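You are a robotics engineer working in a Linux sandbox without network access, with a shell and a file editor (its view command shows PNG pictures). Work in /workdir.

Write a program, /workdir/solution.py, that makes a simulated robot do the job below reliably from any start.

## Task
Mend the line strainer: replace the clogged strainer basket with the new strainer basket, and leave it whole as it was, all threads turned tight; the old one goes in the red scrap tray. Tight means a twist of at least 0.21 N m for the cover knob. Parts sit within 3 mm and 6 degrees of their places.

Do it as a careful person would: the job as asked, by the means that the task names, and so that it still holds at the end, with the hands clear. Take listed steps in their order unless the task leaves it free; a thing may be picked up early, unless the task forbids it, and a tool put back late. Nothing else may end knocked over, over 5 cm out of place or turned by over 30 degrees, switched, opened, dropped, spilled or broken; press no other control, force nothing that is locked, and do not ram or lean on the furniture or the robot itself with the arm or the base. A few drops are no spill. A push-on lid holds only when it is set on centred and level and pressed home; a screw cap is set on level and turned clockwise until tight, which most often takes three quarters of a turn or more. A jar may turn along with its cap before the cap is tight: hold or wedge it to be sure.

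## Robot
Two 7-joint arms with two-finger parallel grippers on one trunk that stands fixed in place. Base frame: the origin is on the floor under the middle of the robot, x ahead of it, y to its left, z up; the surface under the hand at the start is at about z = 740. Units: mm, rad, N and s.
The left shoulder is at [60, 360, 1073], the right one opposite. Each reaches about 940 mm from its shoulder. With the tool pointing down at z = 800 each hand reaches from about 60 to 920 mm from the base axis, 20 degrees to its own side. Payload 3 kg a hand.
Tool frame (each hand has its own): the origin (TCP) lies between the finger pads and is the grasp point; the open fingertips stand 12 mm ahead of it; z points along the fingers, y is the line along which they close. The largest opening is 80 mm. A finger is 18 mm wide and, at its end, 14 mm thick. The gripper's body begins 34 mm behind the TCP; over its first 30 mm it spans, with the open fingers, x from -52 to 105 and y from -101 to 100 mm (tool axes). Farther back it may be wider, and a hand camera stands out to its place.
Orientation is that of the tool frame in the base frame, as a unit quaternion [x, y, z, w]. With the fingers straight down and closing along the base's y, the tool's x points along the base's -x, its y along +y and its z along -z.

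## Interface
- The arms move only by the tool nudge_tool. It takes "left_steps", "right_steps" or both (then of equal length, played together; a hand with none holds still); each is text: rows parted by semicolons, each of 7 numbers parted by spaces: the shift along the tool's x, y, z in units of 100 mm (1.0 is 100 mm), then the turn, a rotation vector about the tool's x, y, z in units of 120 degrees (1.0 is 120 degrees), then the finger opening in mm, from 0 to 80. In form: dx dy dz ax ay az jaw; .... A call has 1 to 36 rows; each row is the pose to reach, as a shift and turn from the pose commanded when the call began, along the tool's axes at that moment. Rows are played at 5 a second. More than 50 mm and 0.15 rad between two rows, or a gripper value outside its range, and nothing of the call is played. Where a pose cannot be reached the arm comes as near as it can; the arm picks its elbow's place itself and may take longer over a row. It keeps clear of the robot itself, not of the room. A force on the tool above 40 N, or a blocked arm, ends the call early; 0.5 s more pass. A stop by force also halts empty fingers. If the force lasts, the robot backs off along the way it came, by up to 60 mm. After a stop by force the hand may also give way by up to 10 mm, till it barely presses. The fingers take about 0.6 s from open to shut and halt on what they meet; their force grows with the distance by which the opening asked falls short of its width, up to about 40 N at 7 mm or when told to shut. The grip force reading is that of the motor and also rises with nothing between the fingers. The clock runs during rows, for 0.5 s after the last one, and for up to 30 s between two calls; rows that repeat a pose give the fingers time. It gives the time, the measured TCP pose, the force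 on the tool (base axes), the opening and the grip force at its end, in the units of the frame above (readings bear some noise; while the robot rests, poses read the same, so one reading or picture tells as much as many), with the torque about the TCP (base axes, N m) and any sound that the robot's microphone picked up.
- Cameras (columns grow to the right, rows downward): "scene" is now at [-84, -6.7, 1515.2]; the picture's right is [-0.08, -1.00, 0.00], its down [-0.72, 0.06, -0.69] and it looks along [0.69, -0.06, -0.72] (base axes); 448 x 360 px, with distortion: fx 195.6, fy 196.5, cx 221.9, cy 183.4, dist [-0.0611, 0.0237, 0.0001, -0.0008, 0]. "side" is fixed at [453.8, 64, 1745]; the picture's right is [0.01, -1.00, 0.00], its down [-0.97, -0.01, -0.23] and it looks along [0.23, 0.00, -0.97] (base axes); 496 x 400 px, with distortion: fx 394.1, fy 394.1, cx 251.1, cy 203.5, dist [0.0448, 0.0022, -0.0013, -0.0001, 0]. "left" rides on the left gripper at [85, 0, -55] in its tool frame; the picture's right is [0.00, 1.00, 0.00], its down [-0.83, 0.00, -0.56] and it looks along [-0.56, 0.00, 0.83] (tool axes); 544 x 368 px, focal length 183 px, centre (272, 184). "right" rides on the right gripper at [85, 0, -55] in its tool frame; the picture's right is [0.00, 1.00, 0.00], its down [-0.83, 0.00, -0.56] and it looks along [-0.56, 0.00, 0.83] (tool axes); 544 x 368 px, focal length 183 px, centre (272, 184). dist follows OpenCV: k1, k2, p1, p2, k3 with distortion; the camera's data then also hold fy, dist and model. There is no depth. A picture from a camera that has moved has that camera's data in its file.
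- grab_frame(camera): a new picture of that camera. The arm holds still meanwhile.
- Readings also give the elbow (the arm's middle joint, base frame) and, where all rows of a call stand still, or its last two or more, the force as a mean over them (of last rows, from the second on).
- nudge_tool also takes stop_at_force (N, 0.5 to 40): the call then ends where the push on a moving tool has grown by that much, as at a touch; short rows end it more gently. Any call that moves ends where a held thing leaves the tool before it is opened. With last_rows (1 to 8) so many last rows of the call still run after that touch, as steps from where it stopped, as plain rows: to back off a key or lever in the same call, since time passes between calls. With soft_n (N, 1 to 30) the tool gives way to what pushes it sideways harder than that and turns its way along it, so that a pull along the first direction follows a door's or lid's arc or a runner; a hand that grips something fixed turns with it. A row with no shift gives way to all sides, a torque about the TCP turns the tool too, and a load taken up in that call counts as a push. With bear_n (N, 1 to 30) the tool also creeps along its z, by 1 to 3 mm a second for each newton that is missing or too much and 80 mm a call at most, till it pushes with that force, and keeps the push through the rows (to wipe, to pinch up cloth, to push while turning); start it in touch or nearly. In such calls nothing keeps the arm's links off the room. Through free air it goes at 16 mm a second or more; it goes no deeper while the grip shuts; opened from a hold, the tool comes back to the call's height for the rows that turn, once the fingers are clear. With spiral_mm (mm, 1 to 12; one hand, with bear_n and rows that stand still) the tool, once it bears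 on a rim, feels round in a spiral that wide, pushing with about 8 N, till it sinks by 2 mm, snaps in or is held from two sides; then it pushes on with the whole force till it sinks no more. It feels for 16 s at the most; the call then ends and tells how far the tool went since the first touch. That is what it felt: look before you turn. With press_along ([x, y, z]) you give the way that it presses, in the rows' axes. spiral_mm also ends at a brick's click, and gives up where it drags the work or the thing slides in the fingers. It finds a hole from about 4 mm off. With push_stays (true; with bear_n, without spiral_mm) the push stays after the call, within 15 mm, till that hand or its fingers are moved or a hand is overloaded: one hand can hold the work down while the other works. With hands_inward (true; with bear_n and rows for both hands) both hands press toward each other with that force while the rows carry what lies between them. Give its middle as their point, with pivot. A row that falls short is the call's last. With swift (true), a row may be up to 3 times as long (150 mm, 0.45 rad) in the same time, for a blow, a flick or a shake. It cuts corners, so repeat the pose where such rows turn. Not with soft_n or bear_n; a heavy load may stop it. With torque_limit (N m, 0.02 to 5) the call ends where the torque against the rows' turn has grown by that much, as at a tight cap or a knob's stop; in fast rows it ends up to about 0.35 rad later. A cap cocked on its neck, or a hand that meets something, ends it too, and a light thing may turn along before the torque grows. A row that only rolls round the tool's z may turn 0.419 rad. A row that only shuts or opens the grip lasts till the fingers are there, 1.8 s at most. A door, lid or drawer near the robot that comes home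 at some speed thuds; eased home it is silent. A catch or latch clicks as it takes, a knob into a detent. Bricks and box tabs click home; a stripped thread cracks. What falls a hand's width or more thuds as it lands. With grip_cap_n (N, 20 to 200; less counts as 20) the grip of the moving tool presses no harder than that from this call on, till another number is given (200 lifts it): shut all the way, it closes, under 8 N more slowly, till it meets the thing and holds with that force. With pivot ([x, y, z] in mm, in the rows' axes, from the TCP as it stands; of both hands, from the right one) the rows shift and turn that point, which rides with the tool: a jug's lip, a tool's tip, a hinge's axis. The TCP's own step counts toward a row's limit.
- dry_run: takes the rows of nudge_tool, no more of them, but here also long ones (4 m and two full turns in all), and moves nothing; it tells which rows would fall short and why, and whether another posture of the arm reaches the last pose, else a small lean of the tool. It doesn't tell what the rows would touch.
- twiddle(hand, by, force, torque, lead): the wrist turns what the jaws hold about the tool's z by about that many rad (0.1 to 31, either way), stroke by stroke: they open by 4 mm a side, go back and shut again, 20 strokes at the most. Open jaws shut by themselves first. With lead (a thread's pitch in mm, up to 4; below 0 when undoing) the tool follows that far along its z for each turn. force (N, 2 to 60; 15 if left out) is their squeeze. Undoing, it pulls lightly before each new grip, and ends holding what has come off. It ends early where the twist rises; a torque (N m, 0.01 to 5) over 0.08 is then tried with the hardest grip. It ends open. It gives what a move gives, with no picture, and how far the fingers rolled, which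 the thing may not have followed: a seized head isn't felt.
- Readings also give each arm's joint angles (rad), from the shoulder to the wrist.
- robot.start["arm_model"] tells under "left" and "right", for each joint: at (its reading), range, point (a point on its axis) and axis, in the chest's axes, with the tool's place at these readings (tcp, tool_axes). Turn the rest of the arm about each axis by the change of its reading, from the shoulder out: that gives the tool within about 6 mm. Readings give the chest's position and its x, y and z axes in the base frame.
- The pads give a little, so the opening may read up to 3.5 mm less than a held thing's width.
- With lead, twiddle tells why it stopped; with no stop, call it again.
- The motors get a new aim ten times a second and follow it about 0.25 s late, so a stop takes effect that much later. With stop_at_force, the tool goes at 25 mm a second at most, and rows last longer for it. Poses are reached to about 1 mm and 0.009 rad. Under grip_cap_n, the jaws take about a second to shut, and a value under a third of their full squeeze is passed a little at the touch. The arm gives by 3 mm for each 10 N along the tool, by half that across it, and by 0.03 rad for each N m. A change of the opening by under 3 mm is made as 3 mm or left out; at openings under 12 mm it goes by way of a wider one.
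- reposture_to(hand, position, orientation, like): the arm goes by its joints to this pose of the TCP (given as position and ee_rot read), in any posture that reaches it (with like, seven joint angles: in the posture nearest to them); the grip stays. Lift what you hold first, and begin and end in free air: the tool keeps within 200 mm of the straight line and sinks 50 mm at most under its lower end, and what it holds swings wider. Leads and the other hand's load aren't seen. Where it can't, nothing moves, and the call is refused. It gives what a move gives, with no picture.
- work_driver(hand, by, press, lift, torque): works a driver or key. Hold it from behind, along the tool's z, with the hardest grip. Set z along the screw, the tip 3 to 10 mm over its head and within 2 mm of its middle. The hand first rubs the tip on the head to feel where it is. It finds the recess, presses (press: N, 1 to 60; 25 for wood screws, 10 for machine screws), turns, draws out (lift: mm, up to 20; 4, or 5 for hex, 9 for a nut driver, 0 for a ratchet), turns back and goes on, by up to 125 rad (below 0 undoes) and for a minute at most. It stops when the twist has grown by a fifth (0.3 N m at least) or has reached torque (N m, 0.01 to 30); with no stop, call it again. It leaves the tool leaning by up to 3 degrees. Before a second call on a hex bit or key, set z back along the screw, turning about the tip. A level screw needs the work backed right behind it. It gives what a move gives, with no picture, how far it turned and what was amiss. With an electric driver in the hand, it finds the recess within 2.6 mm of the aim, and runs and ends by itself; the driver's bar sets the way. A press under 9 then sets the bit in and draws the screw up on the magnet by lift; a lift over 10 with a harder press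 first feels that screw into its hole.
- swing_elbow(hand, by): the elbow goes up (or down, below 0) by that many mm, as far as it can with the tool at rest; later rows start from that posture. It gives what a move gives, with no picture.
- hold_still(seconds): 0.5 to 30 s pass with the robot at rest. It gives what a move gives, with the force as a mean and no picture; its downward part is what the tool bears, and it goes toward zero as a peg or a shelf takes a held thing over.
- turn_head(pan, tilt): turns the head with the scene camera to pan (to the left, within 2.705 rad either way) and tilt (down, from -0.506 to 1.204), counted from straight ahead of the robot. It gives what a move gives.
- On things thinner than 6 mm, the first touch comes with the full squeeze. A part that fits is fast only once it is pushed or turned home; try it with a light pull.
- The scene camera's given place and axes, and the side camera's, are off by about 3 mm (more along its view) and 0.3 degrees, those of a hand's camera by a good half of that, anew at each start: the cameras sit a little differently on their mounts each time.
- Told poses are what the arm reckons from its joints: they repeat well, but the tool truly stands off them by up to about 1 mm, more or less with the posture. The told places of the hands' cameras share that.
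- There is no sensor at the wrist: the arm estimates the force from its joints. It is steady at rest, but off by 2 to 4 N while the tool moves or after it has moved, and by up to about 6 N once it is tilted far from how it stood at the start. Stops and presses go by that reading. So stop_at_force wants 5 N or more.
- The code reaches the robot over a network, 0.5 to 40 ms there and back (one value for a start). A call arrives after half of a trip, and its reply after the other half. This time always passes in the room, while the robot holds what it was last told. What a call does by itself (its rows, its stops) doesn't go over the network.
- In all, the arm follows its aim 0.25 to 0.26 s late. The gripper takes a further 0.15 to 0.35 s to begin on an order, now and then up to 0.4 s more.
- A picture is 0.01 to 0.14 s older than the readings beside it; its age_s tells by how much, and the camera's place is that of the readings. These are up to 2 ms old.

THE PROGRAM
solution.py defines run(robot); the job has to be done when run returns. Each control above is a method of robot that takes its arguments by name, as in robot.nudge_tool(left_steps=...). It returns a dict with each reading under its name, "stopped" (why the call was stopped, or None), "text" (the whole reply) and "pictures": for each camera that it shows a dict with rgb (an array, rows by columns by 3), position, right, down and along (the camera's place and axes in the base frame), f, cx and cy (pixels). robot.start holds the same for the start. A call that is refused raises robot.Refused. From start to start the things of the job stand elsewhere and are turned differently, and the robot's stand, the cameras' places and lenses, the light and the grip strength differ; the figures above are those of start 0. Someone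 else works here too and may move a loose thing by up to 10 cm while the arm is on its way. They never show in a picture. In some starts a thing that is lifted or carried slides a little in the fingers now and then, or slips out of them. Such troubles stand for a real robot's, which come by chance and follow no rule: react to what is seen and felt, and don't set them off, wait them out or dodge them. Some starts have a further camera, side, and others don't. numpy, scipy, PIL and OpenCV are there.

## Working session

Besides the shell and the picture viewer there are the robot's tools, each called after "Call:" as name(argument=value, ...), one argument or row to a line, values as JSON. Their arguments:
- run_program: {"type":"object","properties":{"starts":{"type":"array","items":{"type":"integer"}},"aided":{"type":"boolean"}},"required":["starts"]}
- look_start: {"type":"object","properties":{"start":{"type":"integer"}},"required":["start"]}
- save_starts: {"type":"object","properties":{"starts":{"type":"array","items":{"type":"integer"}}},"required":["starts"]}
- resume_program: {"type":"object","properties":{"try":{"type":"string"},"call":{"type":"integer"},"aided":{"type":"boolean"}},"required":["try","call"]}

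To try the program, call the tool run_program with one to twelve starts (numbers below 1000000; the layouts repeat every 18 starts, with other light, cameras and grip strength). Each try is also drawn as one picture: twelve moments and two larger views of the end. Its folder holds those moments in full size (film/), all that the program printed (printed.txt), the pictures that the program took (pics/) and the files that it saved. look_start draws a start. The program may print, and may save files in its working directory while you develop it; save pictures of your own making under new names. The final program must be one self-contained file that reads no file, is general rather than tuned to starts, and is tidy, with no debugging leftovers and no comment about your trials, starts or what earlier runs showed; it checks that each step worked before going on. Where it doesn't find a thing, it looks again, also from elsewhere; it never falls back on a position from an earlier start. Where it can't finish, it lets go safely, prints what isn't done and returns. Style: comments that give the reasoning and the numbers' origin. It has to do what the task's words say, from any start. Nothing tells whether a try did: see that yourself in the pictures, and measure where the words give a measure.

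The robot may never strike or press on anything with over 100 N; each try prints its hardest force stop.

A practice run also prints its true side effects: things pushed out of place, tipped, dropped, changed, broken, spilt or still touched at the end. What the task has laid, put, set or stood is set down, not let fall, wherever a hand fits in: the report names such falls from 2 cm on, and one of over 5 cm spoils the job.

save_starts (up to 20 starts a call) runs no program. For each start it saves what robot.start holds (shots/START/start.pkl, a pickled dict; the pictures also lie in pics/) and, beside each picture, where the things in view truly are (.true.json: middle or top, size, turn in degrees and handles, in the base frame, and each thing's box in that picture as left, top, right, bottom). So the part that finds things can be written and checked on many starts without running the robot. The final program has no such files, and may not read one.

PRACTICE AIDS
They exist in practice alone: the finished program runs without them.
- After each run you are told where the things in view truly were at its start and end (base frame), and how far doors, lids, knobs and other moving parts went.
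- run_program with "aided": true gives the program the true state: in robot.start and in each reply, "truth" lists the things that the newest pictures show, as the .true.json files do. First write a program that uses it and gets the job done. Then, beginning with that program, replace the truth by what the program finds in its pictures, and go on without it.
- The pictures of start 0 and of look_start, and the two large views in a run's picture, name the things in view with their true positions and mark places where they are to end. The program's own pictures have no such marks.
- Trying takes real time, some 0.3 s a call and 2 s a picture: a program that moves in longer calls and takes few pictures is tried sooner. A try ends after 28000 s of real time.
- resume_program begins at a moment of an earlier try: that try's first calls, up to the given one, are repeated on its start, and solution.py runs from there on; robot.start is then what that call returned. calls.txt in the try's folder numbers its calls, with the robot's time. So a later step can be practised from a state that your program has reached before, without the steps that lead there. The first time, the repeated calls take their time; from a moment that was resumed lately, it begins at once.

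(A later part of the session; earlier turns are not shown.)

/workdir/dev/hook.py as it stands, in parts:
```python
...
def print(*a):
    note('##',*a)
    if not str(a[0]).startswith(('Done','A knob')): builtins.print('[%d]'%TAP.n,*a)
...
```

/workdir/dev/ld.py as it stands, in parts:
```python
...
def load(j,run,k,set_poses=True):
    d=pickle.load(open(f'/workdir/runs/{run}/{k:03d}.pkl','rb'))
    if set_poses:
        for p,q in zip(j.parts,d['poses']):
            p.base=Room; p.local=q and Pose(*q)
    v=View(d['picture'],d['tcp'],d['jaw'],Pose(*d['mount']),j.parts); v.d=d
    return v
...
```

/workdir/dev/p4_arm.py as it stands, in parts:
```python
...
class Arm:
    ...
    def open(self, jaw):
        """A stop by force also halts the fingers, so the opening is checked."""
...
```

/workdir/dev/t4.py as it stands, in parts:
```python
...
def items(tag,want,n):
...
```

```bash
cd /workdir && cat dev/p4_arm.py && sed -n 1,230p dev/p5_job.py
```

```text
# ---------------------------------------------------------------------------
# Moving an arm
# ---------------------------------------------------------------------------

DOWN = np.diag([-1.0, 1.0, -1.0])   # fingers down, camera on the side of -x
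TOUCH = 6.0                         # N; the force reading is off by up to 4 N while the arm moves
WRIST = lathe((60, 0), (52, -30), (30, -52), (8, -60), n=16)   # the wrist's underside, about its middle
STILL = (np.zeros(3), np.zeros(3))


@functools.lru_cache(None)
def hand_skin(jaw):
    """The hand's surface in the tool frame. The spans are from the robot's data; the lower
    corners of the camera and of the box opposite it were measured by touch."""
    body = box((-32, 32), (-101, 101), (-34, -110))
    corners = ((-52, -45), (-32, -34), (32, -34), (95.5, -49), (105, -60))
    camera = np.vstack([box((x,), (-24, 24), (z, -110)) for x, z in corners])
    flange = lathe((50, -110), (50, -160), n=16)
    return Shape([(solid, None, 0) for solid in finger_outlines(jaw) + [body, camera, flange]]).skin


def tilt_of(pose):
    """The least rotation that takes fingers that point straight down to those of this pose."""
    axis = np.cross(-UP, pose.R[:, 2])
    return unit(axis) * math.atan2(length(axis), -pose.R[2, 2])


def drawn_back(hand):
    """The hand 30 mm back along its fingers, which brings their tips clear of what they held."""
    return hand.moved(-30 * hand.R[:, 2])


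def paced(states, step):
    """States along the line through these, `step` mm and 0.12 rad apart at most (a row may turn 0.15)."""
    gaps = np.diff(states, axis=0)
    swing = np.linalg.norm(gaps[:, 3:6], axis=1) + abs(gaps[:, 6])
    run = np.r_[0, np.cumsum(np.maximum(np.linalg.norm(gaps[:, :3], axis=1) / step, swing / 0.12) + 1e-9)]
    at = np.linspace(0, run[-1], int(run[-1]) + 2)
    return np.column_stack([np.interp(at, run, column) for column in np.transpose(states)])


class Arm:
    """One arm. Its roll is the hand's turn about the fingers, anticlockwise from above,
    and 0 with the camera toward the shoulder. A state is a pose as seven numbers (place,
    tilt, heading), between which the hand turns the way that its last joint allows."""

    def __init__(self, robot, readings, name):
        self.robot, self.readings, self.name = robot, readings, name
        self.side = 1 if name == "left" else -1
        model = robot.start["arm_model"][name]
        self.shoulder = np.add(readings["chest position"], model["point"][0] @ np.array(readings["chest axes"]))
        low, high = sorted(self.side * np.array(model["range"][6]))
        self.rolls = low + 0.15, high - 0.15   # at the joint's very end the hand drifts off its place
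        self.jaw = min(80.0, round(float(self.read("grip_width"))))
        self.mount, self.load = MOUNT, None
        self.first_posture, self.cramped = self.read("joint angles").tolist(), False

    def read(self, what):
        return np.array(self.readings[f"{self.name}_{what}"], float)

    @property
    def pose(self):
        return Pose(self.read("position"), Rotation.from_quat(self.read("ee_rot")).as_matrix())

    def bearing(self, p):
        return math.atan2(p[1] - self.shoulder[1], p[0] - self.shoulder[0])

    def at(self, p, roll=0.0):
        """The hand at p, pointing straight down."""
        return Pose(p, turn(UP * (self.bearing(p) + roll)) @ DOWN)

    def unwrap(self, roll):
        middle = sum(self.rolls) / 2
        return wrap(roll - middle) + middle

    def roll_of(self, pose):
        return self.unwrap(Pose(pose.p, turn(-tilt_of(pose)) @ pose.R @ DOWN).yaw - self.bearing(pose.p))

    def state(self, pose):
        return np.r_[pose.p, tilt_of(pose), self.roll_of(pose) + self.bearing(pose.p)]

    @staticmethod
    def pose_of(state):
        return Pose(state[:3], turn(state[3:6]) @ turn(UP * state[6]) @ DOWN)

    def wrist(self, pose):
        """Where the wrist lies with the hand at this pose and the elbow up, and whether the
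        joints allow it. From the arm's model: the wrist is 207 mm behind the TCP and 88 mm
        aside; upper arm 327, forearm 393, its axis 0.21 rad steeper than the line to the wrist."""
        along, forearm = pose.R[:, 2], unit((pose.p - self.shoulder) * FLAT)
        for _ in range(3):
            aside = unit(along * (forearm @ along) - forearm)
            wrist = pose.p - 207 * along + 88 * aside
            span, ahead = length(wrist - self.shoulder), unit((wrist - self.shoulder) * FLAT)
            bend = math.acos(min(1.0, (span ** 2 + 393 ** 2 - 327 ** 2) / (2 * 393 * span)))
            dip = math.asin((wrist - self.shoulder)[2] / span) - bend - 0.21
            forearm = ahead * math.cos(dip) + UP * math.sin(dip)
        roll = self.unwrap(math.atan2(aside @ pose.R[:, 1], aside @ pose.R[:, 0]))
        # With the hand in line with the forearm the wrist would flip over.
        bent = along @ (ahead * math.sin(dip) - UP * math.cos(dip)) > 0.15
        rolled = all(self.rolls[0] <= r <= self.rolls[1] for r in (roll, self.roll_of(pose)))
        # Farther across, it would meet the other arm, which waits 430 mm to its own side.
        free = pose.p[0] > NEAREST and min(pose.p[1] * self.side, wrist[1] * self.side) > -210
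        return wrist, 250 < span < 708 and bent and rolled and free

    def reaches(self, pose):
        return self.wrist(pose)[1]

    def skin(self, pose, jaw=None):
        """The surface of wrist, hand and load with the hand at this pose."""
        points = [self.wrist(pose)[0] + WRIST, pose(hand_skin(jaw or self.jaw or self.width))]
        if self.load is not None:
            points.append((pose @ self.load.local)(self.load.shape.skin))
        return np.vstack(points)

    @property
    def width(self):
        return round(float(self.read("grip_width")))

    def play(self, rows, **feel):
        """Play (shift, rotation vector) rows; gives why they were stopped, if they were."""
        text = "; ".join(" ".join(f"{v:.5f}" for v in (*shift / 100, *spin / (2 * math.pi / 3), self.jaw))
                         for shift, spin in rows)
        try:
            self.readings.update(self.robot.nudge_tool(**{f"{self.name}_steps": text}, **feel))
        except self.robot.Refused as refusal:
            raise Trouble(f"a move was refused: {refusal}")
        if self.load is not None and self.width < self.load.width - 6:
            part, self.load = self.load, None
            part.lose()
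            raise Trouble(f"the {part.name} slipped out of the fingers")
        return self.readings["stopped"]

    def follow(self, states, step, rest=2, **feel):
        """Go through these states; the arm lags by 0.25 s, so the last one is repeated."""
        poses = [self.pose_of(state) for state in paced([self.state(self.pose), *states], step)[1:]]
        poses += poses[-1:] * rest
        for first in range(0, len(poses), 36):
            back = self.pose.inverse()
            rows = [(q.p, Rotation.from_matrix(q.R).as_rotvec()) for q in (back @ q for q in poses[first:first + 36])]
            stopped = self.play(rows, **feel)
            if stopped:
                return stopped

    def go(self, goal, by=(), step=25.0, within=1.2):
        """A move through free air, made good until it ends `within` so many mm. The arm
        sticks within 0.6 mm of its aim, so much less than a millimetre can't be had."""
        for _ in range(4):
            stopped = self.follow([*by, self.state(goal)], step)
            if stopped:
                raise Trouble(f"the {self.name} arm was stopped on its way: {stopped}")
            off, by = goal.inverse() @ self.pose, ()
            miss = length(off.p) + 60 * length(Rotation.from_matrix(off.R).as_rotvec())
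            if miss < within:
                return
        if miss > max(3, within):
            self.cramped = True
            raise Trouble(f"the {self.name} arm falls {miss:.0f} mm short")

    def unwind(self, goal):
        """Go by the joints, back into the posture that the arm began with. On the way the tool
        may sink by 50 mm, so it first rises that far over the goal, as well as it can."""
        self.follow([self.state(self.pose.moved(UP * max(5, goal.p[2] + 50 - self.pose.p[2])))], 15)
        self.cramped = False
        try:
            self.readings.update(self.robot.reposture_to(hand=self.name, position=goal.p.tolist(), like=self.first_posture,
                                                         orientation=Rotation.from_matrix(goal.R).as_quat().tolist()))
        except self.robot.Refused as refusal:
            raise Trouble(f"the {self.name} arm can't be unwound: {refusal}")

    def feel(self, goal, force=TOUCH, step=4.0, by=()):
        """Move slowly; tells whether the hand met something."""
        return self.follow([*by, self.state(goal)], step, rest=1, stop_at_force=force) is not None

    def spin(self, angle, step=0.4, rest=0, rise=0.0, **feel):
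        """Rise, then roll about the fingers, anticlockwise from above; gives why it stopped, if it did."""
        count = int(abs(angle) / step) + 1
        rows = [(-UP * rise, -UP * angle * i / count) for i in range(0 if rise else 1, count + 1)]
        stopped = self.play(rows + rows[-1:] * rest, **feel)
        if stopped and not feel:
            raise Trouble(f"the {self.name} hand was stopped while it turned: {stopped}")
        return stopped

    def open(self, jaw):
        """A stop by force also halts the fingers, so the opening is checked."""
        self.jaw, self.load = jaw, None
        for _ in range(3):
            if abs(self.width - jaw) <= 1.5:
                return
            self.play([STILL])
        if self.width < jaw - 3:
            raise Trouble(f"the {self.name} hand doesn't open")

    def grip(self, part):
        self.jaw = 0
        for _ in range(2):
            self.play([STILL])
            if abs(self.width - part.width) <= 3.5:
                return
        raise Trouble(f"the fingers missed the {part.name}")


# ---------------------------------------------------------------------------
# Looking about and getting about
# ---------------------------------------------------------------------------

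FEWEST = 30     # edge samples that a match needs; a knob has 60 in a picture from close by
BERTH = 12.0    # mm kept from everything on the way, and HEADROOM more over it:
HEADROOM = 10.0   # a load can slide about 18 mm in the fingers before it falls
CLOSE = 2.5     # mm kept from everything where the hand grips or lets go
OVERVIEW = TABLE + 250   # from this height a hand's camera sees some 700 mm of the table


class Bench:
    """The arms and the things, and how to find the things and move among them."""

    def __init__(self, robot):
        self.robot, self.readings = robot, dict(robot.start)
        self.arms = [Arm(robot, self.readings, name) for name in ("left", "right")]
        self.active, self.overviews = None, []
        self.housing = Part("housing", housing_shape())
        self.tray = Part("scrap tray", tray_shape())
        self.leaflet = Part("leaflet", leaflet_shape())
        # The first grip keeps the fingertips 3 mm or more over what the part stands on. The
        # tilts besides 0, 90 and 180 are those at which a part lies on two of its rims.
        self.cover = Part("cover", cover_shape(), False, (0, 116, 180), 40, (26,), 33.8, 48)
        self.knobs = [Part("knob", knob_shape(), True, (0, 43, 90, 180), 20, (15, 18, 11, 5, 0), 31, 40) for _ in range(2)]
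        self.old, self.new = (Part(f"{age} basket", basket_shape(), True, (0, 90), 20, (91,), 13.4, 34)
                              for age in ("clogged", "new"))
        self.parts = [self.housing, self.tray, self.leaflet, self.cover, *self.knobs, self.old, self.new]
        # Where the parts go in the housing; a knob first rests on the start of its thread.
        self.studs = [standing([x, 0, KNOB_SEAT + THREAD]) for x in (STUD, -STUD)]
        self.seats = {self.cover: [standing(UP * COVER_SEAT)], self.old: [standing(UP * BASKET_SEAT)],
                      self.new: [standing(UP * BASKET_SEAT)], self.knobs[0]: self.studs, self.knobs[1]: self.studs}

    def ground(self, margin, without=None):
        return Ground([(part.shape, part.pose) for part in self.parts if part is not without and part.pose], margin)

    def above(self, arm, pose):
        """This pose of the hand, raised until hand and load pass over everything."""
        return pose.moved(UP * max(0.0, self.ground(BERTH, arm.load).lift(arm.skin(pose)) + HEADROOM))

    def travel(self, arm, goal, within=1.5, jaw=None):
        """Up, across and down. A load is kept as low as the things on the way allow, so that
        it doesn't fall far if it slips. The other arm is put out of the way first."""
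        if self.active is not arm:
            self.active, = (other for other in self.arms if other is not arm)
            self.park(self.active)
            self.active = arm
        if jaw is not None:
            arm.open(jaw)
        self.fly(arm, goal, within)

    @staticmethod
    def home(arm):
        """In front of its own shoulder and high up, where the other arm doesn't come."""
        return arm.at(np.r_[arm.shoulder[:2] + [390, 70 * arm.side], OVERVIEW + 10])

    def park(self, arm):
        if length(arm.pose.p - self.home(arm).p) > 10:
            self.fly(arm, self.home(arm), within=10)

    def fly(self, arm, goal, within):
        ground = self.ground(BERTH, arm.load)
        path = paced([arm.state(arm.pose), arm.state(goal)], 8)
        need = np.array([state[2] + ground.lift(arm.skin(arm.pose_of(state))) + HEADROOM for state in path])
        need[[0, -1]] = np.maximum(need[[0, -1]], path[[0, -1], 2])
        heights = np.minimum(np.maximum.accumulate(need), np.maximum.accumulate(need[::-1])[::-1])
        if arm.load is None:
            heights[:] = heights.max()
        by = [np.r_[path[k, :2], heights[i:i + 2].max(), path[k, 3:]] for i in range(len(path) - 1) for k in (i, i + 1)]
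        arm.go(goal, by, 35 if arm.load is None else 20, within)

    def look(self, arm):
        picture = self.robot.grab_frame(camera=arm.name)["pictures"][arm.name]
        return View(picture, arm.pose.p, float(arm.read("grip_width")), arm.mount, self.parts)

    def look_from_other_side(self, arm):
        turned = (self.above(arm, arm.pose.spun(angle)) for angle in (math.pi, 2.2, -2.2, 1.2, -1.2))
        self.travel(arm, next(filter(arm.reaches, turned), arm.pose), within=4)
        return self.look(arm)

    def hover(self, point, roll=0.0):
        """Bring a hand over the point, or as near to it as one reaches."""
        arms = [arm for arm in self.arms if arm.load is not None] or self.arms
        for back in range(0, 500, 20):
            for arm in sorted(arms, key=lambda a: length(point - a.shoulder) - 80 * (a is self.active)):
                home = self.home(arm).p
                pose = self.above(arm, arm.at(point + unit((home - point) * FLAT) * back, roll * -arm.side))
                if arm.reaches(pose):
                    self.travel(arm, pose, within=4)
                    if arm.load is None:
                        arm.open(80)   # which gives a free view between the fingers
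                    return arm
        raise Trouble("no arm gets there to look")

    def accept(self, part, match):
        """Take a sure match for the part's pose. Over one of its seats it rides on the housing."""
        if match.share < part.sure or match.found < FEWEST:
            part.doubted = match
            return False
        # If a doubted match proves right, the part is harder to see in this light than thought.
        if part.doubted and part.doubted.pose and length(part.doubted.pose.p - match.pose.p) < 2:
            part.sure = np.clip(0.85 * part.doubted.share, 0.3, part.sure)
        mounted = self.housing.pose and match.pose.tilt < 0.1 and any(
            length((self.housing.pose(seat.p) - match.pose.p) * FLAT) < 4 for seat in self.seats.get(part, ()))
        part.base, part.doubted = self.housing if mounted else Room, None
        part.pose = match.pose
        return True

    def settle(self, part, views):
        """Fit a part that should be about where it is thought to be; else it counts as lost."""
        sought, pose = self.as_seen(part), part.pose
        part.lose()
        leads = scan(sought.shape, [pose.moved(-pose.p)], views, pose.p, 10)
        matches = [sought.refine(start, views, 6) for start in [pose] + [lead[1] for lead in leads]]
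        return self.accept(part, max(matches, key=lambda match: match.merit))

    def examine(self, part, arm, thorough=False):
        """Look at a part from close above it; tells whether it is there."""
        views = [self.look(arm)]
        if thorough or part.pose.tilt > 0.05:
            views.append(self.look_from_other_side(arm))
        if part.base is self.housing and not self.settle(self.housing, views):
            return False
        return self.settle(part, views)

    def viewpoints(self, part):
        """(place to look from, roll, radius to search): round where the part was, then all over."""
        if part.last_seen is not None:
            for roll, radius in ((0, 140), (2.6, 140), (-1.6, 260)):
                yield part.last_seen.p, roll, radius
        for x, y in ((480, 0), (750, 0), (700, 350), (700, -350), (450, 400), (450, -400)):
            for roll in (0, 2.6):
                yield np.array([x, y, 0]), roll, 450

    def find(self, part):
        """Look for a lost part from one place after another, and make sure of it from close by."""
        sought, last, guesses, views = self.as_seen(part), part.last_seen, [], []
        fell = part.grips and last is not None
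        if fell:
            # It may have sunk straight down, or back into the housing, perhaps not all the way.
            ground = self.ground(0)
            guesses = [last.moved(UP * ground.lift(last(part.shape.skin)))]
            guesses += [self.housing.pose @ seat.moved(UP * rise) for seat in self.seats[part] for rise in range(-6, 78, 3)]
        for point, roll, radius in self.viewpoints(part):
            views.append(self.look(self.hover(point * FLAT + UP * OVERVIEW, roll)))
            if len(views) < 2:
                continue
            matches = [sought.search(views[-3:], self.ground(0), point, radius, guesses)]
            if fell and radius < 200 and matches[0].share < 0.75:
                matches.append(sought.search_propped(views[-3:], self.ground(0), last))
            match = max(matches, key=lambda m: m.merit)
            if match.share >= LIKELY and match.found >= FEWEST and self.confirm(part, match.pose, guesses):
                return
        raise Trouble(f"the {part.name} is nowhere to be seen")

    def confirm(self, part, pose, guesses):
        """Look from two sides, 90 mm over it, at what seems to be the lost part."""
        sought, last, middle = self.as_seen(part), part.last_seen, pose(part.shape.middle)
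        arm = self.hover(middle * FLAT + UP * (pose(sought.shape.points)[:, 2].max() + 90))
        views = [self.look(arm), self.look_from_other_side(arm)]
        matches = sought.refine(pose, views, 10), sought.search(views, self.ground(0), middle, 0, guesses)
        match = max(matches, key=lambda m: m.merit)
        # Nothing tells the two ends of a part apart, so it is taken to have turned least.
        if last is not None and match.pose.R[:, 0] @ last.R[:, 0] < 0:
            match.pose = match.pose.spun(math.pi)
        return self.accept(part, match)

    def as_seen(self, part):
        """The housing shows together with what is mounted on it."""
        if part is not self.housing:
            return part
        riders = [(other.shape, other.local.p) for other in self.parts if other.base is part]
        return Part(part.name, joined((part.shape, 0), *riders))

    def know(self, *parts):
        for part in parts:
            if part.pose is None:
                self.find(part if part.local is None else part.base)

    def survey(self):
        """Find the things in the first pictures of the two hands, or else look about for them."""
        for arm in self.arms:
            view = View(self.robot.start["pictures"][arm.name], arm.pose.p, arm.jaw, MOUNT, self.parts)
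            for _ in range(3):
                mount, agreement = calibrate([view])
                if agreement > 0.7:
                    arm.mount = mount
                    break
                view = self.look(arm)
            view.set_mount(arm.mount)
            self.overviews.append(view)
        for part in (self.cover, self.old):
            part.base, part.local = self.housing, self.seats[part][0]
        for knob, stud in zip(self.knobs, self.studs):
            knob.base, knob.local = self.housing, stud.moved(-UP * THREAD)
        middle = sum(view.eye(UP * 400) for view in self.overviews) / 2
        upright_basket = Part(self.new.name, self.new.shape, True)
        for part, sought in ((self.tray, self.tray), (self.housing, self.as_seen(self.housing)),
                             (self.leaflet, self.leaflet), (self.new, upright_basket)):
            match = sought.search(self.overviews, self.ground(0), middle, 450)
            if match.share >= 0.5 and match.found >= 40:
                part.pose = standing(match.pose.p * FLAT + UP * TABLE, match.pose.yaw)
        self.know(self.housing, self.tray, self.new)


# ---------------------------------------------------------------------------
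# Carrying a part
# ---------------------------------------------------------------------------

ACROSS = np.array([[0.0, 1, 0], [1, 0, 0], [0, 0, -1]])   # fingers down a part's z, closing along its x
SPINS = np.radians(np.arange(0, 360, 15))
TRIES = 10

Plan = collections.namedtuple("Plan", "arm grasp base seat")   # grasp: in the part's frame; seat: in the base's


class Carrier(Bench):
    """Takes a part from where it is to where it belongs, whatever happens on the way."""

    def spots(self, part, gap, toward):
        """Places on the robot's side of the housing with `gap` mm of bare table all round
        the part, off the ways that the baskets take; those nearest to `toward` come first."""
        housing = self.housing.pose.p
        taken = [other.pose(other.shape.skin) for other in self.parts if other is not part and other.pose]
        taken += [np.linspace(housing, end.pose.p, 20) for end in (self.tray, self.new) if end is not part and end.pose]
        tree = cKDTree(np.vstack(taken)[:, :2])
        foot = standing([0, 0, 0], self.housing.pose.yaw)(part.shape.points * FLAT)
        places = box(np.arange(-240, 1, 20), np.arange(-440, 441, 20), (0,)) + housing * FLAT + UP * TABLE
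```

```bash
cd /workdir && sed -n 231,640p dev/p5_job.py
```

```text
        room = np.array([tree.query((foot + p)[:, :2])[0].min() for p in places])

        def bare(p):
            corners = p + ring(part.shape.size / 2 + gap / 2, 0, n=12)
            return any(view.shows(corners, part.shape).all() and view.clutter(corners) < 20 for view in self.overviews)

        return sorted(places[room >= min(gap, room.max())], key=lambda p: length(p - toward) + 100 * (not bare(p)))

    def strain(self, arm, hand, part, ground):
        """How awkward this pose of the hand is; infinite where the hand has no room, or where the
        arm doesn't reach it or the place 130 mm over it that a basket needs to clear the housing."""
        wrist, allowed = arm.wrist(hand)
        if not (allowed and arm.reaches(hand.moved(UP * 130)) and arm.reaches(drawn_back(hand))):
            return math.inf
        if any(ground.lift(arm.skin(pose, part.jaw)) > 0 for pose in (hand, drawn_back(hand))):
            return math.inf
        return 4 * length(tilt_of(hand)) + 0.4 * abs(arm.roll_of(hand)) + length(wrist - arm.shoulder) / 700

    def plan(self, part, base, seats, most_lean=62):
        """The least awkward way to take the part and to put it on one of the seats, or None.
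        The fingers close about level, so that the part hangs between them."""
        ground, pose, options = self.ground(CLOSE, part), part.pose, []

        def fit_for(hand):
            return abs(hand.R[2, 1]) < 0.25 and -hand.R[2, 2] > math.cos(math.radians(most_lean))

        for slant in np.radians(np.arange(-180, 180, 5)):
            for spin in SPINS:
                for rank, height in enumerate(part.grips):
                    grasp = Pose(UP * height, turn(UP * spin) @ turn([slant, 0, 0]) @ ACROSS)
                    if fit_for(pose @ grasp):
                        options.append((4 * length(tilt_of(pose @ grasp)) + rank, rank, spin, grasp))
        best, least = None, math.inf
        for bound, rank, spin, grasp in sorted(options, key=lambda option: option[0]):
            for arm in self.arms if bound < least else ():
                cost = rank + 0.2 * (arm is not self.active) + self.strain(arm, pose @ grasp, part, ground)
                for seat in seats if cost < least and part.admits(grasp) else ():
                    seat = seat.spun(-spin) if part.is_round else seat
                    hand = base.pose @ seat @ grasp
                    if fit_for(hand) and cost + 4 * length(tilt_of(hand)) + 0.4 * abs(arm.roll_of(hand)) < least:
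                        total = cost + self.strain(arm, hand, part, ground)
                        if total < least:
                            best, least = Plan(arm, grasp, base, seat), total
        return best

    def route(self, part, base, seat):
        """The next carry toward the seat (with none: toward a free spot on the table). A part that
        lies is first set on its foot: a hand that takes it leaning one way and puts it down leaning
        the other way turns it by up to 90 degrees. Failing that, it is laid out more handily."""
        if seat is None:
            yaw = part.pose.yaw if part.pose.tilt < 0.3 else self.housing.pose.yaw
            seat = standing(self.spots(part, 45, part.pose.p)[0], yaw)
        seats = [seat.spun(spin) for spin in SPINS] if part.is_round else [seat]
        if base is self.tray and part.pose.tilt > 0.6:   # scrap may lie
            seats += [part.rest(tilt, yaw).moved(seat.p) for tilt in (90, -90) for yaw in (0, math.pi)]
        plan = self.plan(part, base, seats, most_lean=38)
        if plan is not None:
            return plan
        spots = [self.spots(part, gap, (base.pose @ seat).p)[0] for gap in (70, 110, 150)]
        for tilt in [*range(0, part.steady + 1, 10)] + [t + more for t in part.tilts if 80 < t < 180 for more in (0, 10)]:
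            for spot in spots:
                # Its x lies along the arm, for a hand leans far to the sides, but not toward the arm's reach.
                ahead = min(self.arms, key=lambda arm: length(spot - arm.shoulder)).bearing(spot)
                yaws = ahead + (SPINS if tilt <= part.steady else np.array([0, math.pi]))
                plan = self.plan(part, Room, [part.rest(t, yaw).moved(spot) for t in {tilt, -tilt} for yaw in yaws])
                if plan is not None:
                    return plan
        part.lose()
        raise Trouble(f"no hand can take the {part.name} where it lies")

    def take(self, part, base, seat):
        """Go over the part, see where it is by now, grip it and draw it out of where it sits."""
        for _ in range(4):
            self.know(self.housing, part, base)
            plan = self.route(part, base, seat)
            arm, hand = plan.arm, part.pose @ plan.grasp
            self.travel(arm, self.above(arm, drawn_back(hand)), jaw=part.jaw)
            if self.examine(part, arm) and length((part.pose @ plan.grasp).p - hand.p) < 5:
                break
        else:
            raise Trouble(f"the {part.name} isn't where it was seen")
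        self.reach_down(arm, part.pose @ plan.grasp)
        arm.grip(part)
        # Closing, the fingers bring the part to their middle and square it between the pads.
        local = arm.pose.inverse() @ part.pose
        pinch, axis = local(plan.grasp.p), local.R[:, 2]
        square = turn(np.cross(axis, unit(axis * [1, 0, 1])))
        depth = self.ground(CLOSE, part).lift(part.pose(part.shape.skin))
        part.base, arm.load = arm, part
        part.local = Pose(pinch * [1, 0, 1], square) @ local.moved(-pinch)
        # The cover weighs 3.5 N and a basket rubs; a knob that is still fast mustn't tip the housing.
        if arm.feel(arm.pose.moved(UP * (depth + 10)), TOUCH if part in self.knobs else 2 * TOUCH, step=5):
            raise Trouble(f"the {part.name} doesn't come free")
        return plan

    def reach_down(self, arm, hand):
        """Straight down, and the last of the way along the fingers."""
        self.travel(arm, self.above(arm, drawn_back(hand)), within=1.2)
        if arm.feel(hand, step=5, by=[arm.state(drawn_back(hand))]):
            raise Trouble("the fingers met something on their way down")
        arm.go(hand)

    def check_grip(self, arm, view):
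        """See how the load sits in the fingers: it may have slid down, swung or twisted."""
        part, pose = arm.load, arm.load.pose
        start = max((pose.moved(-UP * slide) for slide in range(-4, 21)), key=lambda q: evidence(part.shape, q, [view]))
        closing = unit(view.tool.R[:, 1] * FLAT)
        frame = Pose(view.tool.p, np.column_stack([np.cross(closing, UP), closing, UP]))
        for freedom, reaches in (((0.3, 0.2, 3, 0.005, 0.05, 0.05), (4, 3, 2, 1.5, 1.5)),
                                 ((3, 1, 5, 0.03, 0.3, 0.2), (14, 14, 10, 7, 5, 3, 2, 1.5))):
            match = fit(part.shape, start, [view], np.multiply(freedom, [1, 1, 1, 1, 1, not part.is_round]), reaches, frame)
            if match.share >= SURE:
                part.pose = view.held[part] = match.pose
                return
        raise Trouble(f"the {part.name} can't be made out in the fingers")

    def put(self, arm, base, seat):
        """Carry the load over its seat, see where both are, and lower it by feel until it bears."""
        part = arm.load

        def hand(rise=0.0):
            return (base.pose @ seat @ part.local.inverse()).moved(UP * rise)

        def gap():
            return arm.pose.p[2] - hand().p[2]

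        for _ in range(4):
            self.know(base)
            aim = hand()
            self.travel(arm, self.above(arm, aim), within=2.5)
            view = self.look(arm)
            self.check_grip(arm, view)
            if base is not Room and (not self.settle(base, [view]) or length((hand().p - aim.p) * FLAT) > 6):
                continue
            depth = self.ground(CLOSE, part).lift((base.pose @ seat)(part.shape.skin))
            met = arm.feel(hand(depth + 1), step=5)
            if not met:
                if base is self.housing:
                    arm.go(hand(depth + 1), within=0.9)
                met = arm.feel(hand(-8), step=3)
            if gap() > 3:   # it may have slid on the way down
                self.check_grip(arm, self.look(arm))
            if gap() > 6 and base is self.housing and length((arm.pose.p - hand().p) * FLAT) < 2:
                arm.play([STILL] * 3, bear_n=8, spiral_mm=3)
                met = arm.feel(arm.pose.moved(-UP * (gap() + 8)), step=3)
            # The last 6 mm of a stud hold a knob a little; let go, it sinks by itself.
            if met and gap() <= 6:
                return self.let_go(arm, base, seat)
            arm.feel(arm.pose.moved(UP * max(10, depth + 10 - gap())), 2 * TOUCH, step=5)
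        raise Trouble(f"the {part.name} doesn't go into its place")

    def let_go(self, arm, base, seat):
        part = arm.load
        arm.open(part.jaw)
        part.base, part.local = base, seat
        back = drawn_back(arm.pose)
        arm.go(self.above(arm, back), [arm.state(back)], step=15, within=4)

    def recover(self, arm):
        """After a mishap: set down what is held, open the hand and raise it."""
        part = arm.load
        if part is not None:
            try:
                if self.ground(0, part).lift(part.pose(part.shape.skin)) < -3:   # it hangs free
                    spot = self.spots(part, 45, part.pose.p)[0]
                    self.put(arm, Room, part.laid(part.pose.R).moved(spot))
            except Trouble as trouble:
                print("While setting it aside:", trouble)
            if arm.load is not None:
                arm.feel(arm.pose.moved(UP * (TABLE - arm.pose.p[2])))
                arm.open(part.jaw)
            part.lose()
        elif arm.jaw == 0 and arm.width > 3:
            arm.open(min(80, arm.width + 8))
        if arm.cramped:
            arm.unwind(self.home(arm))
        else:
            arm.go(arm.pose.moved(UP * max(20, OVERVIEW - 60 - arm.pose.p[2])), step=15, within=15)
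        self.readings.update(self.robot.hold_still(seconds=2))   # what has fallen comes to rest

    def retry(self, step, *arguments):
        """Do a step until it tells that it has worked."""
        mishap = False
        for _ in range(TRIES):
            try:
                if mishap and self.active is not None:
                    self.recover(self.active)
                mishap = False
                if step(*arguments):
                    return
            except Trouble as trouble:
                print("Trying again:", trouble)
                mishap = True
        raise Trouble(f"it didn't work in {TRIES} tries")

    def carry(self, part, base=Room, seat=None):
        """One carry toward the seat; tells whether the part is then seen to be there."""
        plan = self.take(part, base, seat)
        self.put(plan.arm, plan.base, plan.seat)
        if plan.base is Room and plan.seat.tilt > 0.05:
            part.lose()   # left to settle or to roll; it has to be looked for afresh
            return False
        if plan.base is not base or not self.examine(part, plan.arm):
            return False
        if base is not self.housing:
            return base is Room or self.in_tray(part)
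        if self.sits(part, seat):
            part.local = plan.seat   # which holds it more closely than one picture tells
            return True
        return False

    def sits(self, part, seat):
        """The task allows 3 mm and 6 degrees; the seats leave the parts less play than that."""
        if part.base is not self.housing or part.pose.tilt > 0.05:
            return False
        off = part.local.p - seat.p
        return length(off * FLAT) < 2.5 and off[2] < 2.5

    def in_tray(self, part):
        corners = self.tray.pose.local(part.pose(part.shape.points))
        return (abs(corners[:, :2]) < [70, 60]).all() and corners[:, 2].min() < TRAY_FLOOR + 4


# ---------------------------------------------------------------------------
# The job
# ---------------------------------------------------------------------------

TURN_GRIP = 13.7   # deep enough to pass on 0.5 N m, with the fingertips 1.7 mm over the cover
TIGHT = 0.21       # N m, from the task
SHOVE = 10.0       # N; a sound stroke meets up to 8 from the side, and at 10 the housing begins to slide

Stroke = collections.namedtuple("Stroke", "angle resisted pushed")


class Job(Carrier):
    def grasp_knob(self, knob):
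        """Centre an open hand on a knob that sits on its stud; gives the arm."""
        for _ in range(4):
            self.know(knob)
            thought = knob.pose.p
            # Changing hands takes time, so the one at work goes on if it reaches well.
            arm = min(self.arms, key=lambda a: length(thought - a.shoulder)
                      - 40 * (a is self.active and a.reaches(a.at(thought + UP * 100))))
            self.travel(arm, self.above(arm, arm.at(thought + UP * TURN_GRIP)), within=2.5, jaw=knob.jaw)
            if self.examine(knob, arm, thorough=True) and length(knob.pose.p - thought) < 8:
                hand = arm.at(knob.pose.p + UP * TURN_GRIP, arm.roll_of(arm.pose))
                arm.go(hand.moved(UP * (arm.pose.p[2] - hand.p[2])))
                if arm.feel(hand.moved(UP * 3), step=5):
                    raise Trouble("the fingers met something on their way down")
                return arm
        raise Trouble("the knob isn't where it was seen")

    def regrip(self, arm, knob, roll):
        """Open a little, roll back 7 mm higher (else the fingers graze the cover's boss) and shut again.
        Gives the torque readings meanwhile: they show the reading's zero, which is up to 0.15 N m off."""
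        arm.open(knob.width + 8)
        zeros = [arm.read("torque")[2]]
        arm.spin(roll - arm.roll_of(arm.pose), rest=1, rise=7)
        arm.go(arm.at(knob.pose.p + UP * TURN_GRIP, roll))
        zeros.append(arm.read("torque")[2])
        arm.grip(knob)
        return zeros + [arm.read("torque")[2]]

    def stroke(self, arm, knob, to, **how):
        """Turn the gripped knob until the hand has this roll. Gives the angle, and whether a rising
        twist or a push from the side stopped it. A knob that pushes is walking out between the
        fingers and would take the housing along; the hand then has to be centred on it anew."""
        before = arm.roll_of(arm.pose)
        stopped = arm.spin(to - before, **how) or ""
        if arm.width < knob.width - 6:
            raise Trouble("the knob slipped out of the fingers")
        angle = arm.roll_of(arm.pose) - before
        height = np.clip(knob.local.p[2] + angle / (2 * math.pi), KNOB_SEAT, KNOB_SEAT + THREAD)
        knob.local = standing(knob.local.p * FLAT + UP * height)
        return Stroke(abs(angle), "torque" in stopped, bool(stopped) and "torque" not in stopped)

    def height_after(self, arm, knob):
        """Let go of the knob and see from two sides how high it stands over its seat (to 1.5 mm)."""
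        arm.open(knob.width + 8)
        arm.go(self.above(arm, arm.pose), step=15, within=4)
        if not self.examine(knob, arm, thorough=True):
            raise Trouble("the knob can't be made out")
        return knob.pose.p[2] - TABLE - KNOB_SEAT

    def unscrew(self, knob):
        """Turn the knob by what is left of its thread and a third of a turn more. Its height tells
        that only roughly: all, half or none. The pull that follows shows whether it was enough."""
        arm = self.grasp_knob(knob)
        turns = THREAD / 2 * np.clip(round(2 * (KNOB_SEAT + THREAD - knob.local.p[2]) / THREAD), 0, 2)
        left = (turns + 1 / 3) * 2 * math.pi
        for _ in range(16):
            self.regrip(arm, knob, arm.rolls[0])
            stroke = self.stroke(arm, knob, min(arm.rolls[1], arm.rolls[0] + left), stop_at_force=SHOVE)
            left -= stroke.angle
            if left < 0.4:
                break
            if stroke.pushed:
                arm = self.grasp_knob(knob)
        return self.height_after(arm, knob) > THREAD / 2

    def twist(self, arm, knob, zero):
        """Turn on in small steps and read the torque. The reading wanders by 0.09 N m within a few
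        steps, so when four of them are that much over what is asked, nine more follow: they add
        0.2 N m, or end with the fingers slipping at about 0.5, which the thread bears. Gives the
        mean of all thirteen if it is enough; None also if the knob is free or the wrist at its end."""
        def step():
            self.stroke(arm, knob, arm.roll_of(arm.pose) - 0.04, rest=1)
            return arm.read("torque")[2] - zero

        torques = []
        while len(torques) < 20 and arm.roll_of(arm.pose) > arm.rolls[0] + 0.05:
            torques.append(step())
            if len(torques) >= 4 and np.mean(torques[-4:]) > TIGHT + 0.09:
                if arm.roll_of(arm.pose) < arm.rolls[0] + 0.4:
                    self.regrip(arm, knob, arm.rolls[1])
                mean = np.mean(torques[-4:] + [step() for _ in range(9)])
                return mean if mean > TIGHT + 0.04 else None
            if len(torques) >= 5 and np.mean(torques[-5:]) < 0.05:
                break
        return None

    def tighten(self, knob):
        """Screw the knob down, slowly for the last turn, until the twist rises and is measured."""
        arm, torque, zeros = self.grasp_knob(knob), None, []
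        for _ in range(16):
            zeros += self.regrip(arm, knob, arm.rolls[1])
            near = knob.local.p[2] < KNOB_SEAT + 1.8
            torque = self.twist(arm, knob, np.mean(zeros)) if near else None
            if not torque:
                # A torque limit under 0.25 N m is set off by the noise alone.
                stroke = self.stroke(arm, knob, arm.rolls[0], step=0.16 if near else 0.4,
                                     torque_limit=0.3, stop_at_force=SHOVE)
                if stroke.pushed:
                    arm, zeros = self.grasp_knob(knob), []
                elif stroke.resisted:
                    torque = self.twist(arm, knob, np.mean(zeros))
            if torque:
                break
        if self.height_after(arm, knob) > THREAD / 2:   # the thread hasn't caught, or has caught askew
            self.retry(self.take_off, knob)
            return False
        if torque:
            print(f"A knob is tight at {torque:.2f} N m.")
        return bool(torque)

    def take_off(self, knob):
        self.know(knob)
        if knob.base is self.housing and not self.unscrew(knob):
            return False
        return self.carry(knob)

    def fasten(self, knob, stud):
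        self.know(knob)
        return (self.sits(knob, stud) or self.carry(knob, self.housing, stud)) and self.tighten(knob)

    def scrap_is_in_tray(self):
        """A last look, since somebody else works here too."""
        views = [self.look(self.hover(self.old.pose.p * FLAT + UP * (OVERVIEW - 60)))] if self.old.pose else []
        if views and self.settle(self.tray, views) and self.settle(self.old, views) and self.in_tray(self.old):
            return True
        return self.carry(self.old, self.tray, standing(UP * TRAY_FLOOR))

    def steps(self):
        housing, (first, second) = self.housing, self.knobs
        return [("take off the first knob", self.take_off, first),
                ("take off the second knob", self.take_off, second),
                ("take off the cover", self.carry, self.cover),
                ("put the clogged basket in the scrap tray", self.carry, self.old, self.tray, standing(UP * TRAY_FLOOR)),
                ("put the new basket in the housing", self.carry, self.new, housing, self.seats[self.new][0]),
                ("put the cover back", self.carry, self.cover, housing, self.seats[self.cover][0]),
                ("screw the second knob tight", self.fasten, second, self.studs[1]),
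                ("screw the first knob tight", self.fasten, first, self.studs[0]),
                ("see that the clogged basket is still in the tray", self.scrap_is_in_tray)]

    def clear_hands(self):
        for arm in self.arms:
            try:
                if arm.load is not None or arm.jaw == 0 or arm.cramped:
                    self.active = arm
                    self.recover(arm)
                self.park(arm)
            except Trouble as trouble:
                print(f"The {arm.name} hand may not be clear:", trouble)


def run(robot):
    job = Job(robot)
    left = job.steps()
    try:
        job.survey()
        while left:
            job.retry(*left[0][1:])
            print("Done:", left.pop(0)[0])
    except Trouble as trouble:
        print(f"Giving up: {trouble}. Not done: " + "; ".join(step[0] for step in left) + ".")
    job.clear_hands()
```

```bash
cd /workdir && cat dev/ed.py dev/ld.py /tmp/c.py /tmp/sv.py /tmp/b.py; cat dev/hook.py; cat lg2.sh; nproc
```

```text
def sub(f,a,b):
    s=open(f).read(); assert s.count(a)==1,(f,s.count(a),a[:60]); open(f,'w').write(s.replace(a,b))
def between(f,a,b,new):
    s=open(f).read(); assert s.count(a)==1,(f,s.count(a),a[:60]); i=s.index(a); j=s.index(b,i); open(f,'w').write(s[:i]+new+s[j:])
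P0,P1,P2,P3,P4,P5=['/workdir/dev/'+n+'.py' for n in 'p0_head p1_shape p2_view p3_parts p4_arm p5_job'.split()]
import pickle,sys,time,glob,os
exec(open('/workdir/solution.py').read())
np.set_printoptions(precision=1,suppress=True,linewidth=180)
class R: pass
def job_for(start):
    r=R(); r.start=pickle.load(open(f'/workdir/shots/{start%18}/start.pkl','rb')); return Job(r)
def load(j,run,k,set_poses=True):
    d=pickle.load(open(f'/workdir/runs/{run}/{k:03d}.pkl','rb'))
    if set_poses:
        for p,q in zip(j.parts,d['poses']):
            p.base=Room; p.local=q and Pose(*q)
    v=View(d['picture'],d['tcp'],d['jaw'],Pose(*d['mount']),j.parts); v.d=d
    return v
def show(p): return 'None' if p is None else '%s y%.1f t%.1f'%(p.p,57.3*p.yaw,57.3*p.tilt)
def tr(v,name): return [(t['centre'],t['yaw'],t['tilt']) for t in v.d['truth'] if t['name'].startswith(name) and 'centre' in t]
def draw(views,shape,pose,out='/workdir/v/a.png',k=2,half=90):
    ims=[]
    for v in views:
        im=cv2.resize((255*(v.rgb/255)**.7).astype(np.uint8),None,fx=k,fy=k,interpolation=cv2.INTER_CUBIC)
        P,N,K=shape.edges(pose,v); uv=v.project(P)[0]
        if len(P):
            o,c=v.find_edges(uv,N,K,1.5)
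            for q,a,b in zip(uv,o,c): cv2.circle(im,tuple(((q+.5)*k).astype(int).tolist()),1,(0,255,0) if abs(a)<.9 and b>CONTRAST else (255,0,0),-1)
        c=np.clip((v.project(pose(shape.middle))[0]*k).astype(int),half*k,np.array(im.shape[1::-1])-half*k); ims.append(im[c[1]-half*k:c[1]+half*k,c[0]-half*k:c[0]+half*k])
    cv2.imwrite(out,np.hstack(ims)[...,::-1])
exec(open('/workdir/dev/ld.py').read())
import json
def J(s):
    r=R(); r.start=pickle.load(open(f'/workdir/shots/{s}/start.pkl','rb')); return Job(r)
def truth(s):
    T=[]
    for f in glob.glob(f'/workdir/shots/{s}/pics/*.true.json'):
        d=json.load(open(f)); T+=d if isinstance(d,list) else d.get('things',[])
    return T
if __name__=='__main__':
  j=J(215); P=j.robot.start['pictures']['scene']; print({k:(v if np.size(v)<9 else np.shape(v)) for k,v in P.items()})
  print([t for t in truth(215) if t['name']=='leaflet'][:1])
  for s in (215,218,219):
    j=J(s); V=[]
    for arm in j.arms:
        v=View(j.robot.start['pictures'][arm.name],arm.pose.p,80,MOUNT,j.parts); v.set_mount(calibrate([v])[0]); V.append(v)
    t=[t for t in truth(s) if t['name']=='leaflet' and 'centre' in t]
    if t:
        m=j.leaflet.refine(standing(np.array(t[0]['centre'])*FLAT+UP*TABLE,math.radians(t[0]['yaw']+180)),V,8); print(s,t[0]['centre'],t[0]['yaw'],show(m.pose),m.share,m.found)
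    m=j.leaflet.search(V,j.ground(0),sum(v.eye(UP*400) for v in V)/2,450); print('   ',show(m.pose),m.share,m.found, sum(v.eye(UP*400) for v in V)/2)
exec(open('/workdir/dev/ld.py').read())
import json
for s in range(18):
    j=job_for(s); j.know=lambda *a:None
    t=time.time(); j.survey()
    T=json.load(open(glob.glob(f'/workdir/shots/{s}/pics/*scene*.true.json')[0])) if glob.glob(f'/workdir/shots/{s}/pics/*scene*.true.json') else None
    print(s,'%.0fs'%(time.time()-t),*[p.name[:4]+' '+('None' if p.pose is None else '%d,%d y%d'%(*p.pose.p[:2],57.3*p.pose.yaw)) for p in (j.housing,j.tray,j.leaflet,j.new)],sep=' | ')
exec(open('/workdir/dev/ld.py').read())
j=job_for(218); V=[load(j,'032_start218',k) for k in (16,17)]
last=standing([769.3,45.6,880.6],math.radians(89.6)); c=j.cover; g=j.ground(0)
best=None
for a in range(0,360,30):
  for dz in (0,8):
    R=turn(0.35*np.array([math.cos(a/57.3),math.sin(a/57.3),0]))@turn(UP*math.radians(67)); p=Pose(np.array([784,-15,766.-dz])-R@c.shape.middle,R)
    m=c.refine(p,V,6)
    if best is None or m.merit>best.merit: best=m
print(show(best.pose),best.share,best.found,'mid',best.pose(c.shape.middle),'lift',g.lift(best.pose(c.shape.skin)), 'ev',[evidence(c.shape,best.pose,V,b) for b in (1,2,3)])
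tile=last(c.shape.middle)*FLAT+UP*TABLE
leads=scan(c.shape,c.leanings(last.yaw),V,tile,65,g)
for k,(s,p,b) in enumerate(leads):
    d=length(p(c.shape.middle)-best.pose(c.shape.middle))
    if k<5 or (d<15 and k<400): print(k,'%.2f'%s,show(p),b,'d%.0f'%d,'ev%.0f'%evidence(c.shape,p,V,b))
    if k>120: break
for b in (1,2,3):
  print([ '%.2f'%v.support(*c.shape.edges(best.pose,v,False),b).mean() for v in V])
draw(V,c.shape,best.pose)


# ===== development hooks (not in the final file) =====
import pickle,builtins,time,traceback
np.set_printoptions(precision=1,suppress=True,linewidth=200)
_out=open('out.txt','w')
def note(*a):
    _out.write('[%d t%.0f] '%(TAP.n,TAP.t)+' '.join(map(str,a))+'\n'); _out.flush()
def print(*a):
    note('##',*a)
    if not str(a[0]).startswith(('Done','A knob')): builtins.print('[%d]'%TAP.n,*a)
TRUE={'housing':'strainer housing','scrap tray':'red scrap tray','cover':'strainer cover','knob':'cover knob','clogged basket':'clogged strainer basket','new basket':'new strainer basket','leaflet':'leaflet'}
class Tap:
    def __init__(s,robot): s.r=robot; s.start=robot.start; s.Refused=robot.Refused; s.truth=robot.start.get('truth') or []; s.n=0; s.t=0; s.k=0; s.log=open('log.txt','w')
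    def __getattr__(s,name):
        def f(**k):
            o=getattr(s.r,name)(**k); s.n+=1
            if o.get('truth'): s.truth=o['truth']
            s.t=o.get('t',s.t)
            h='left' if 'left_steps' in k else 'right'
            if name=='nudge_tool':
                s.log.write('%d t%.1f %s r%d %s p%s F%s T%s w%s q%s %s\n'%(s.n,s.t,h[0],k[h+'_steps'].count(';')+1,' '.join('%s=%s'%(a[:4],b) for a,b in k.items() if 'steps' not in a),o[h+'_position'],o[h+'_force'],o[h+'_torque'],o[h+'_grip_width'],[round(q,2) for q in o[h+'_joint angles'][2:]],o['stopped'] or ''))
                s.log.write('      '+' '.join('%s%s y%d t%d'%(t['name'][:3]+t['name'][-3:],[int(c) for c in t['centre']],t['yaw'],t['tilt']) for t in s.truth if 'centre' in t)+'\n'); s.log.flush()
            return o
        return f
def err(part,pose):
    c=[t for t in TAP.truth if t['name']==TRUE[part.name] and 'centre' in t]
    if not c or pose is None: return ''
    m=pose(part.shape.middle); t=min(c,key=lambda t:length(m-t['centre']))
    return 'err %s truetilt %d'%(m-t['centre'],t['tilt'])
def show(p): return 'None' if p is None else '%s y%.1f t%.1f'%(p.p,57.3*p.yaw,57.3*p.tilt)
def wrapm(cls,name,after):
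    f=getattr(cls,name)
    def g(*a,**k):
        t=time.time(); r=f(*a,**k); after(r,time.time()-t,*a,**k); return r
    setattr(cls,name,g)
def save_view(v,dt,job,arm):
    TAP.k+=1; e=v.tool@MOUNT
    pic=dict(rgb=v.rgb.astype(np.uint8),f=v.f,cx=v.centre[0]+.5,cy=v.centre[1]+.5,right=e.R[:,0],down=e.R[:,1],along=e.R[:,2])
    pickle.dump(dict(picture=pic,hand=arm.name,tcp=v.tool.p,jaw=v.jaw,truth=TAP.truth,mount=(arm.mount.p,arm.mount.R),poses=[p.pose and (p.pose.p,p.pose.R) for p in job.parts],
        load=arm.load and job.parts.index(arm.load),call=TAP.n),open('%03d.pkl'%TAP.k,'wb'))
wrapm(Bench,'look',save_view)
_acc=Bench.accept
def acc(job,part,m):
    r=_acc(job,part,m); note('  accept',part.name,'pic',TAP.k,r,'s%.2f f%d'%(m.share,m.found),show(m.pose),err(part,m.pose)); return r
Bench.accept=acc
wrapm(Part,'search',lambda m,dt,part,views,*a:note('  search',part.name,'pic',TAP.k,'s%.2f f%d'%(m.share,m.found),show(m.pose),err(part,m.pose),'%.0fs'%dt))
wrapm(Carrier,'route',lambda p,dt,job,part,*a:note(' route',part.name,p.arm.name,'lean %.0f->%.0f roll %.1f->%.1f'%tuple([57.3*length(tilt_of(h)) for h in (part.pose@p.grasp,p.base.pose@p.seat@p.grasp)]+[p.arm.roll_of(h) for h in (part.pose@p.grasp,p.base.pose@p.seat@p.grasp)]),'h',p.grasp.p[2],'to',show(p.base.pose@p.seat),'%.1fs'%dt))
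_cg=Carrier.check_grip
def cg(job,arm,view):
    part=arm.load; b=part.pose; _cg(job,arm,view); a=part.pose
    note('  grip',part.name,'pic',TAP.k,'d',a.p-b.p,'rot',57.3*Rotation.from_matrix(a.R@b.R.T).as_rotvec(),err(part,a))
Carrier.check_grip=cg
_lg=Carrier.let_go
def lg(job,arm,base,seat):
    note('  let go',arm.load.name,'off',arm.load.pose.p-(base.pose@seat).p,'F',arm.read('force')); return _lg(job,arm,base,seat)
Carrier.let_go=lg
wrapm(Job,'twist',lambda r,dt,job,arm,knob,z:note('  twist',r,'zero %.2f h %.1f'%(z,knob.local.p[2])))
_run=run
def run(robot):
    global TAP
    TAP=Tap(robot)
    try: _run(TAP)
    except Exception: builtins.print(traceback.format_exc()[-1500:]); note(traceback.format_exc())
#!/bin/bash
# lg2.sh run from to : compact log with housing and knob truth
python3 - "$@" <<'P'
import sys,re
L=open('/workdir/runs/%s/log.txt'%sys.argv[1]).read().split('\n'); a,b=int(sys.argv[2]),int(sys.argv[3]); keys=sys.argv[4:] or ['string','covnob']
for l,t in zip(L[::2],L[1::2]):
    if a<=int(l.split()[0])<=b:
        l=re.sub(r' q\[[^]]*, ([-0-9.]+)\]',r' q\1',l).replace(', ',',')
        print(l[:150],'|',' '.join(m.replace(', ',',') for k in keys for m in re.findall(k+r'\[[^]]*\] y-?\d+ t\d+',t)).replace('string','H').replace('covnob','K').replace(' t0',''))
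P
2
```

```bash
cd /workdir && python3 - <<'E'
import cv2,numpy as np,pickle
ims=[]
for s in (5,215,218,219,0,3,8,12,16):
    d=pickle.load(open(f'shots/{s}/start.pkl','rb'))
    ims.append(np.asarray(d['pictures']['scene']['rgb'])[...,::-1])
    if s==5: print({k:(v if np.size(v)<9 else np.shape(v)) for k,v in d['pictures']['scene'].items()})
    print(s,ims[-1].shape,d['head pan, tilt'] if 'head pan, tilt' in d else '', list(d['pictures']))
ims=[cv2.resize(i,(448,360)) for i in ims]
cv2.imwrite('v/a.png',np.vstack([np.hstack(ims[i:i+3]) for i in (0,3,6)]))
E
```

```text
{'position': array([ -81.7,   -8.1, 1519.5]), 'right': array([-0.0996, -0.995 ,  0.    ]), 'down': array([-0.6822,  0.0683, -0.7279]), 'along': array([ 0.7243, -0.0725, -0.6856]), 'f': 182.4, 'cx': 221.9, 'cy': 183.4, 'fy': 183.2, 'dist': array([-0.0611,  0.0237,  0.0001, -0.0008,  0.    ]), 'model': 'radial', 'age_s': 0.048, 'rgb': (360, 448, 3)}
5 (360, 448, 3) [-0.099, 0.756] ['scene', 'right', 'left', 'side']
215 (360, 448, 3) [-0.079, 0.721] ['scene', 'right', 'left', 'side']
218 (360, 448, 3) [0.054, 0.754] ['scene', 'right', 'left', 'side']
219 (360, 448, 3) [0.079, 0.819] ['scene', 'right', 'left', 'side']
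0 (360, 448, 3) [-0.084, 0.808] ['scene', 'right', 'left', 'side']
3 (360, 448, 3) [-0.072, 0.787] ['scene', 'right', 'left', 'side']
8 (360, 448, 3) [0.0, 0.742] ['scene', 'right', 'left', 'side']
12 (360, 448, 3) [0.026, 0.733] ['scene', 'right', 'left', 'side']
16 (360, 448, 3) [-0.134, 0.808] ['scene', 'right', 'left', 'side']
```

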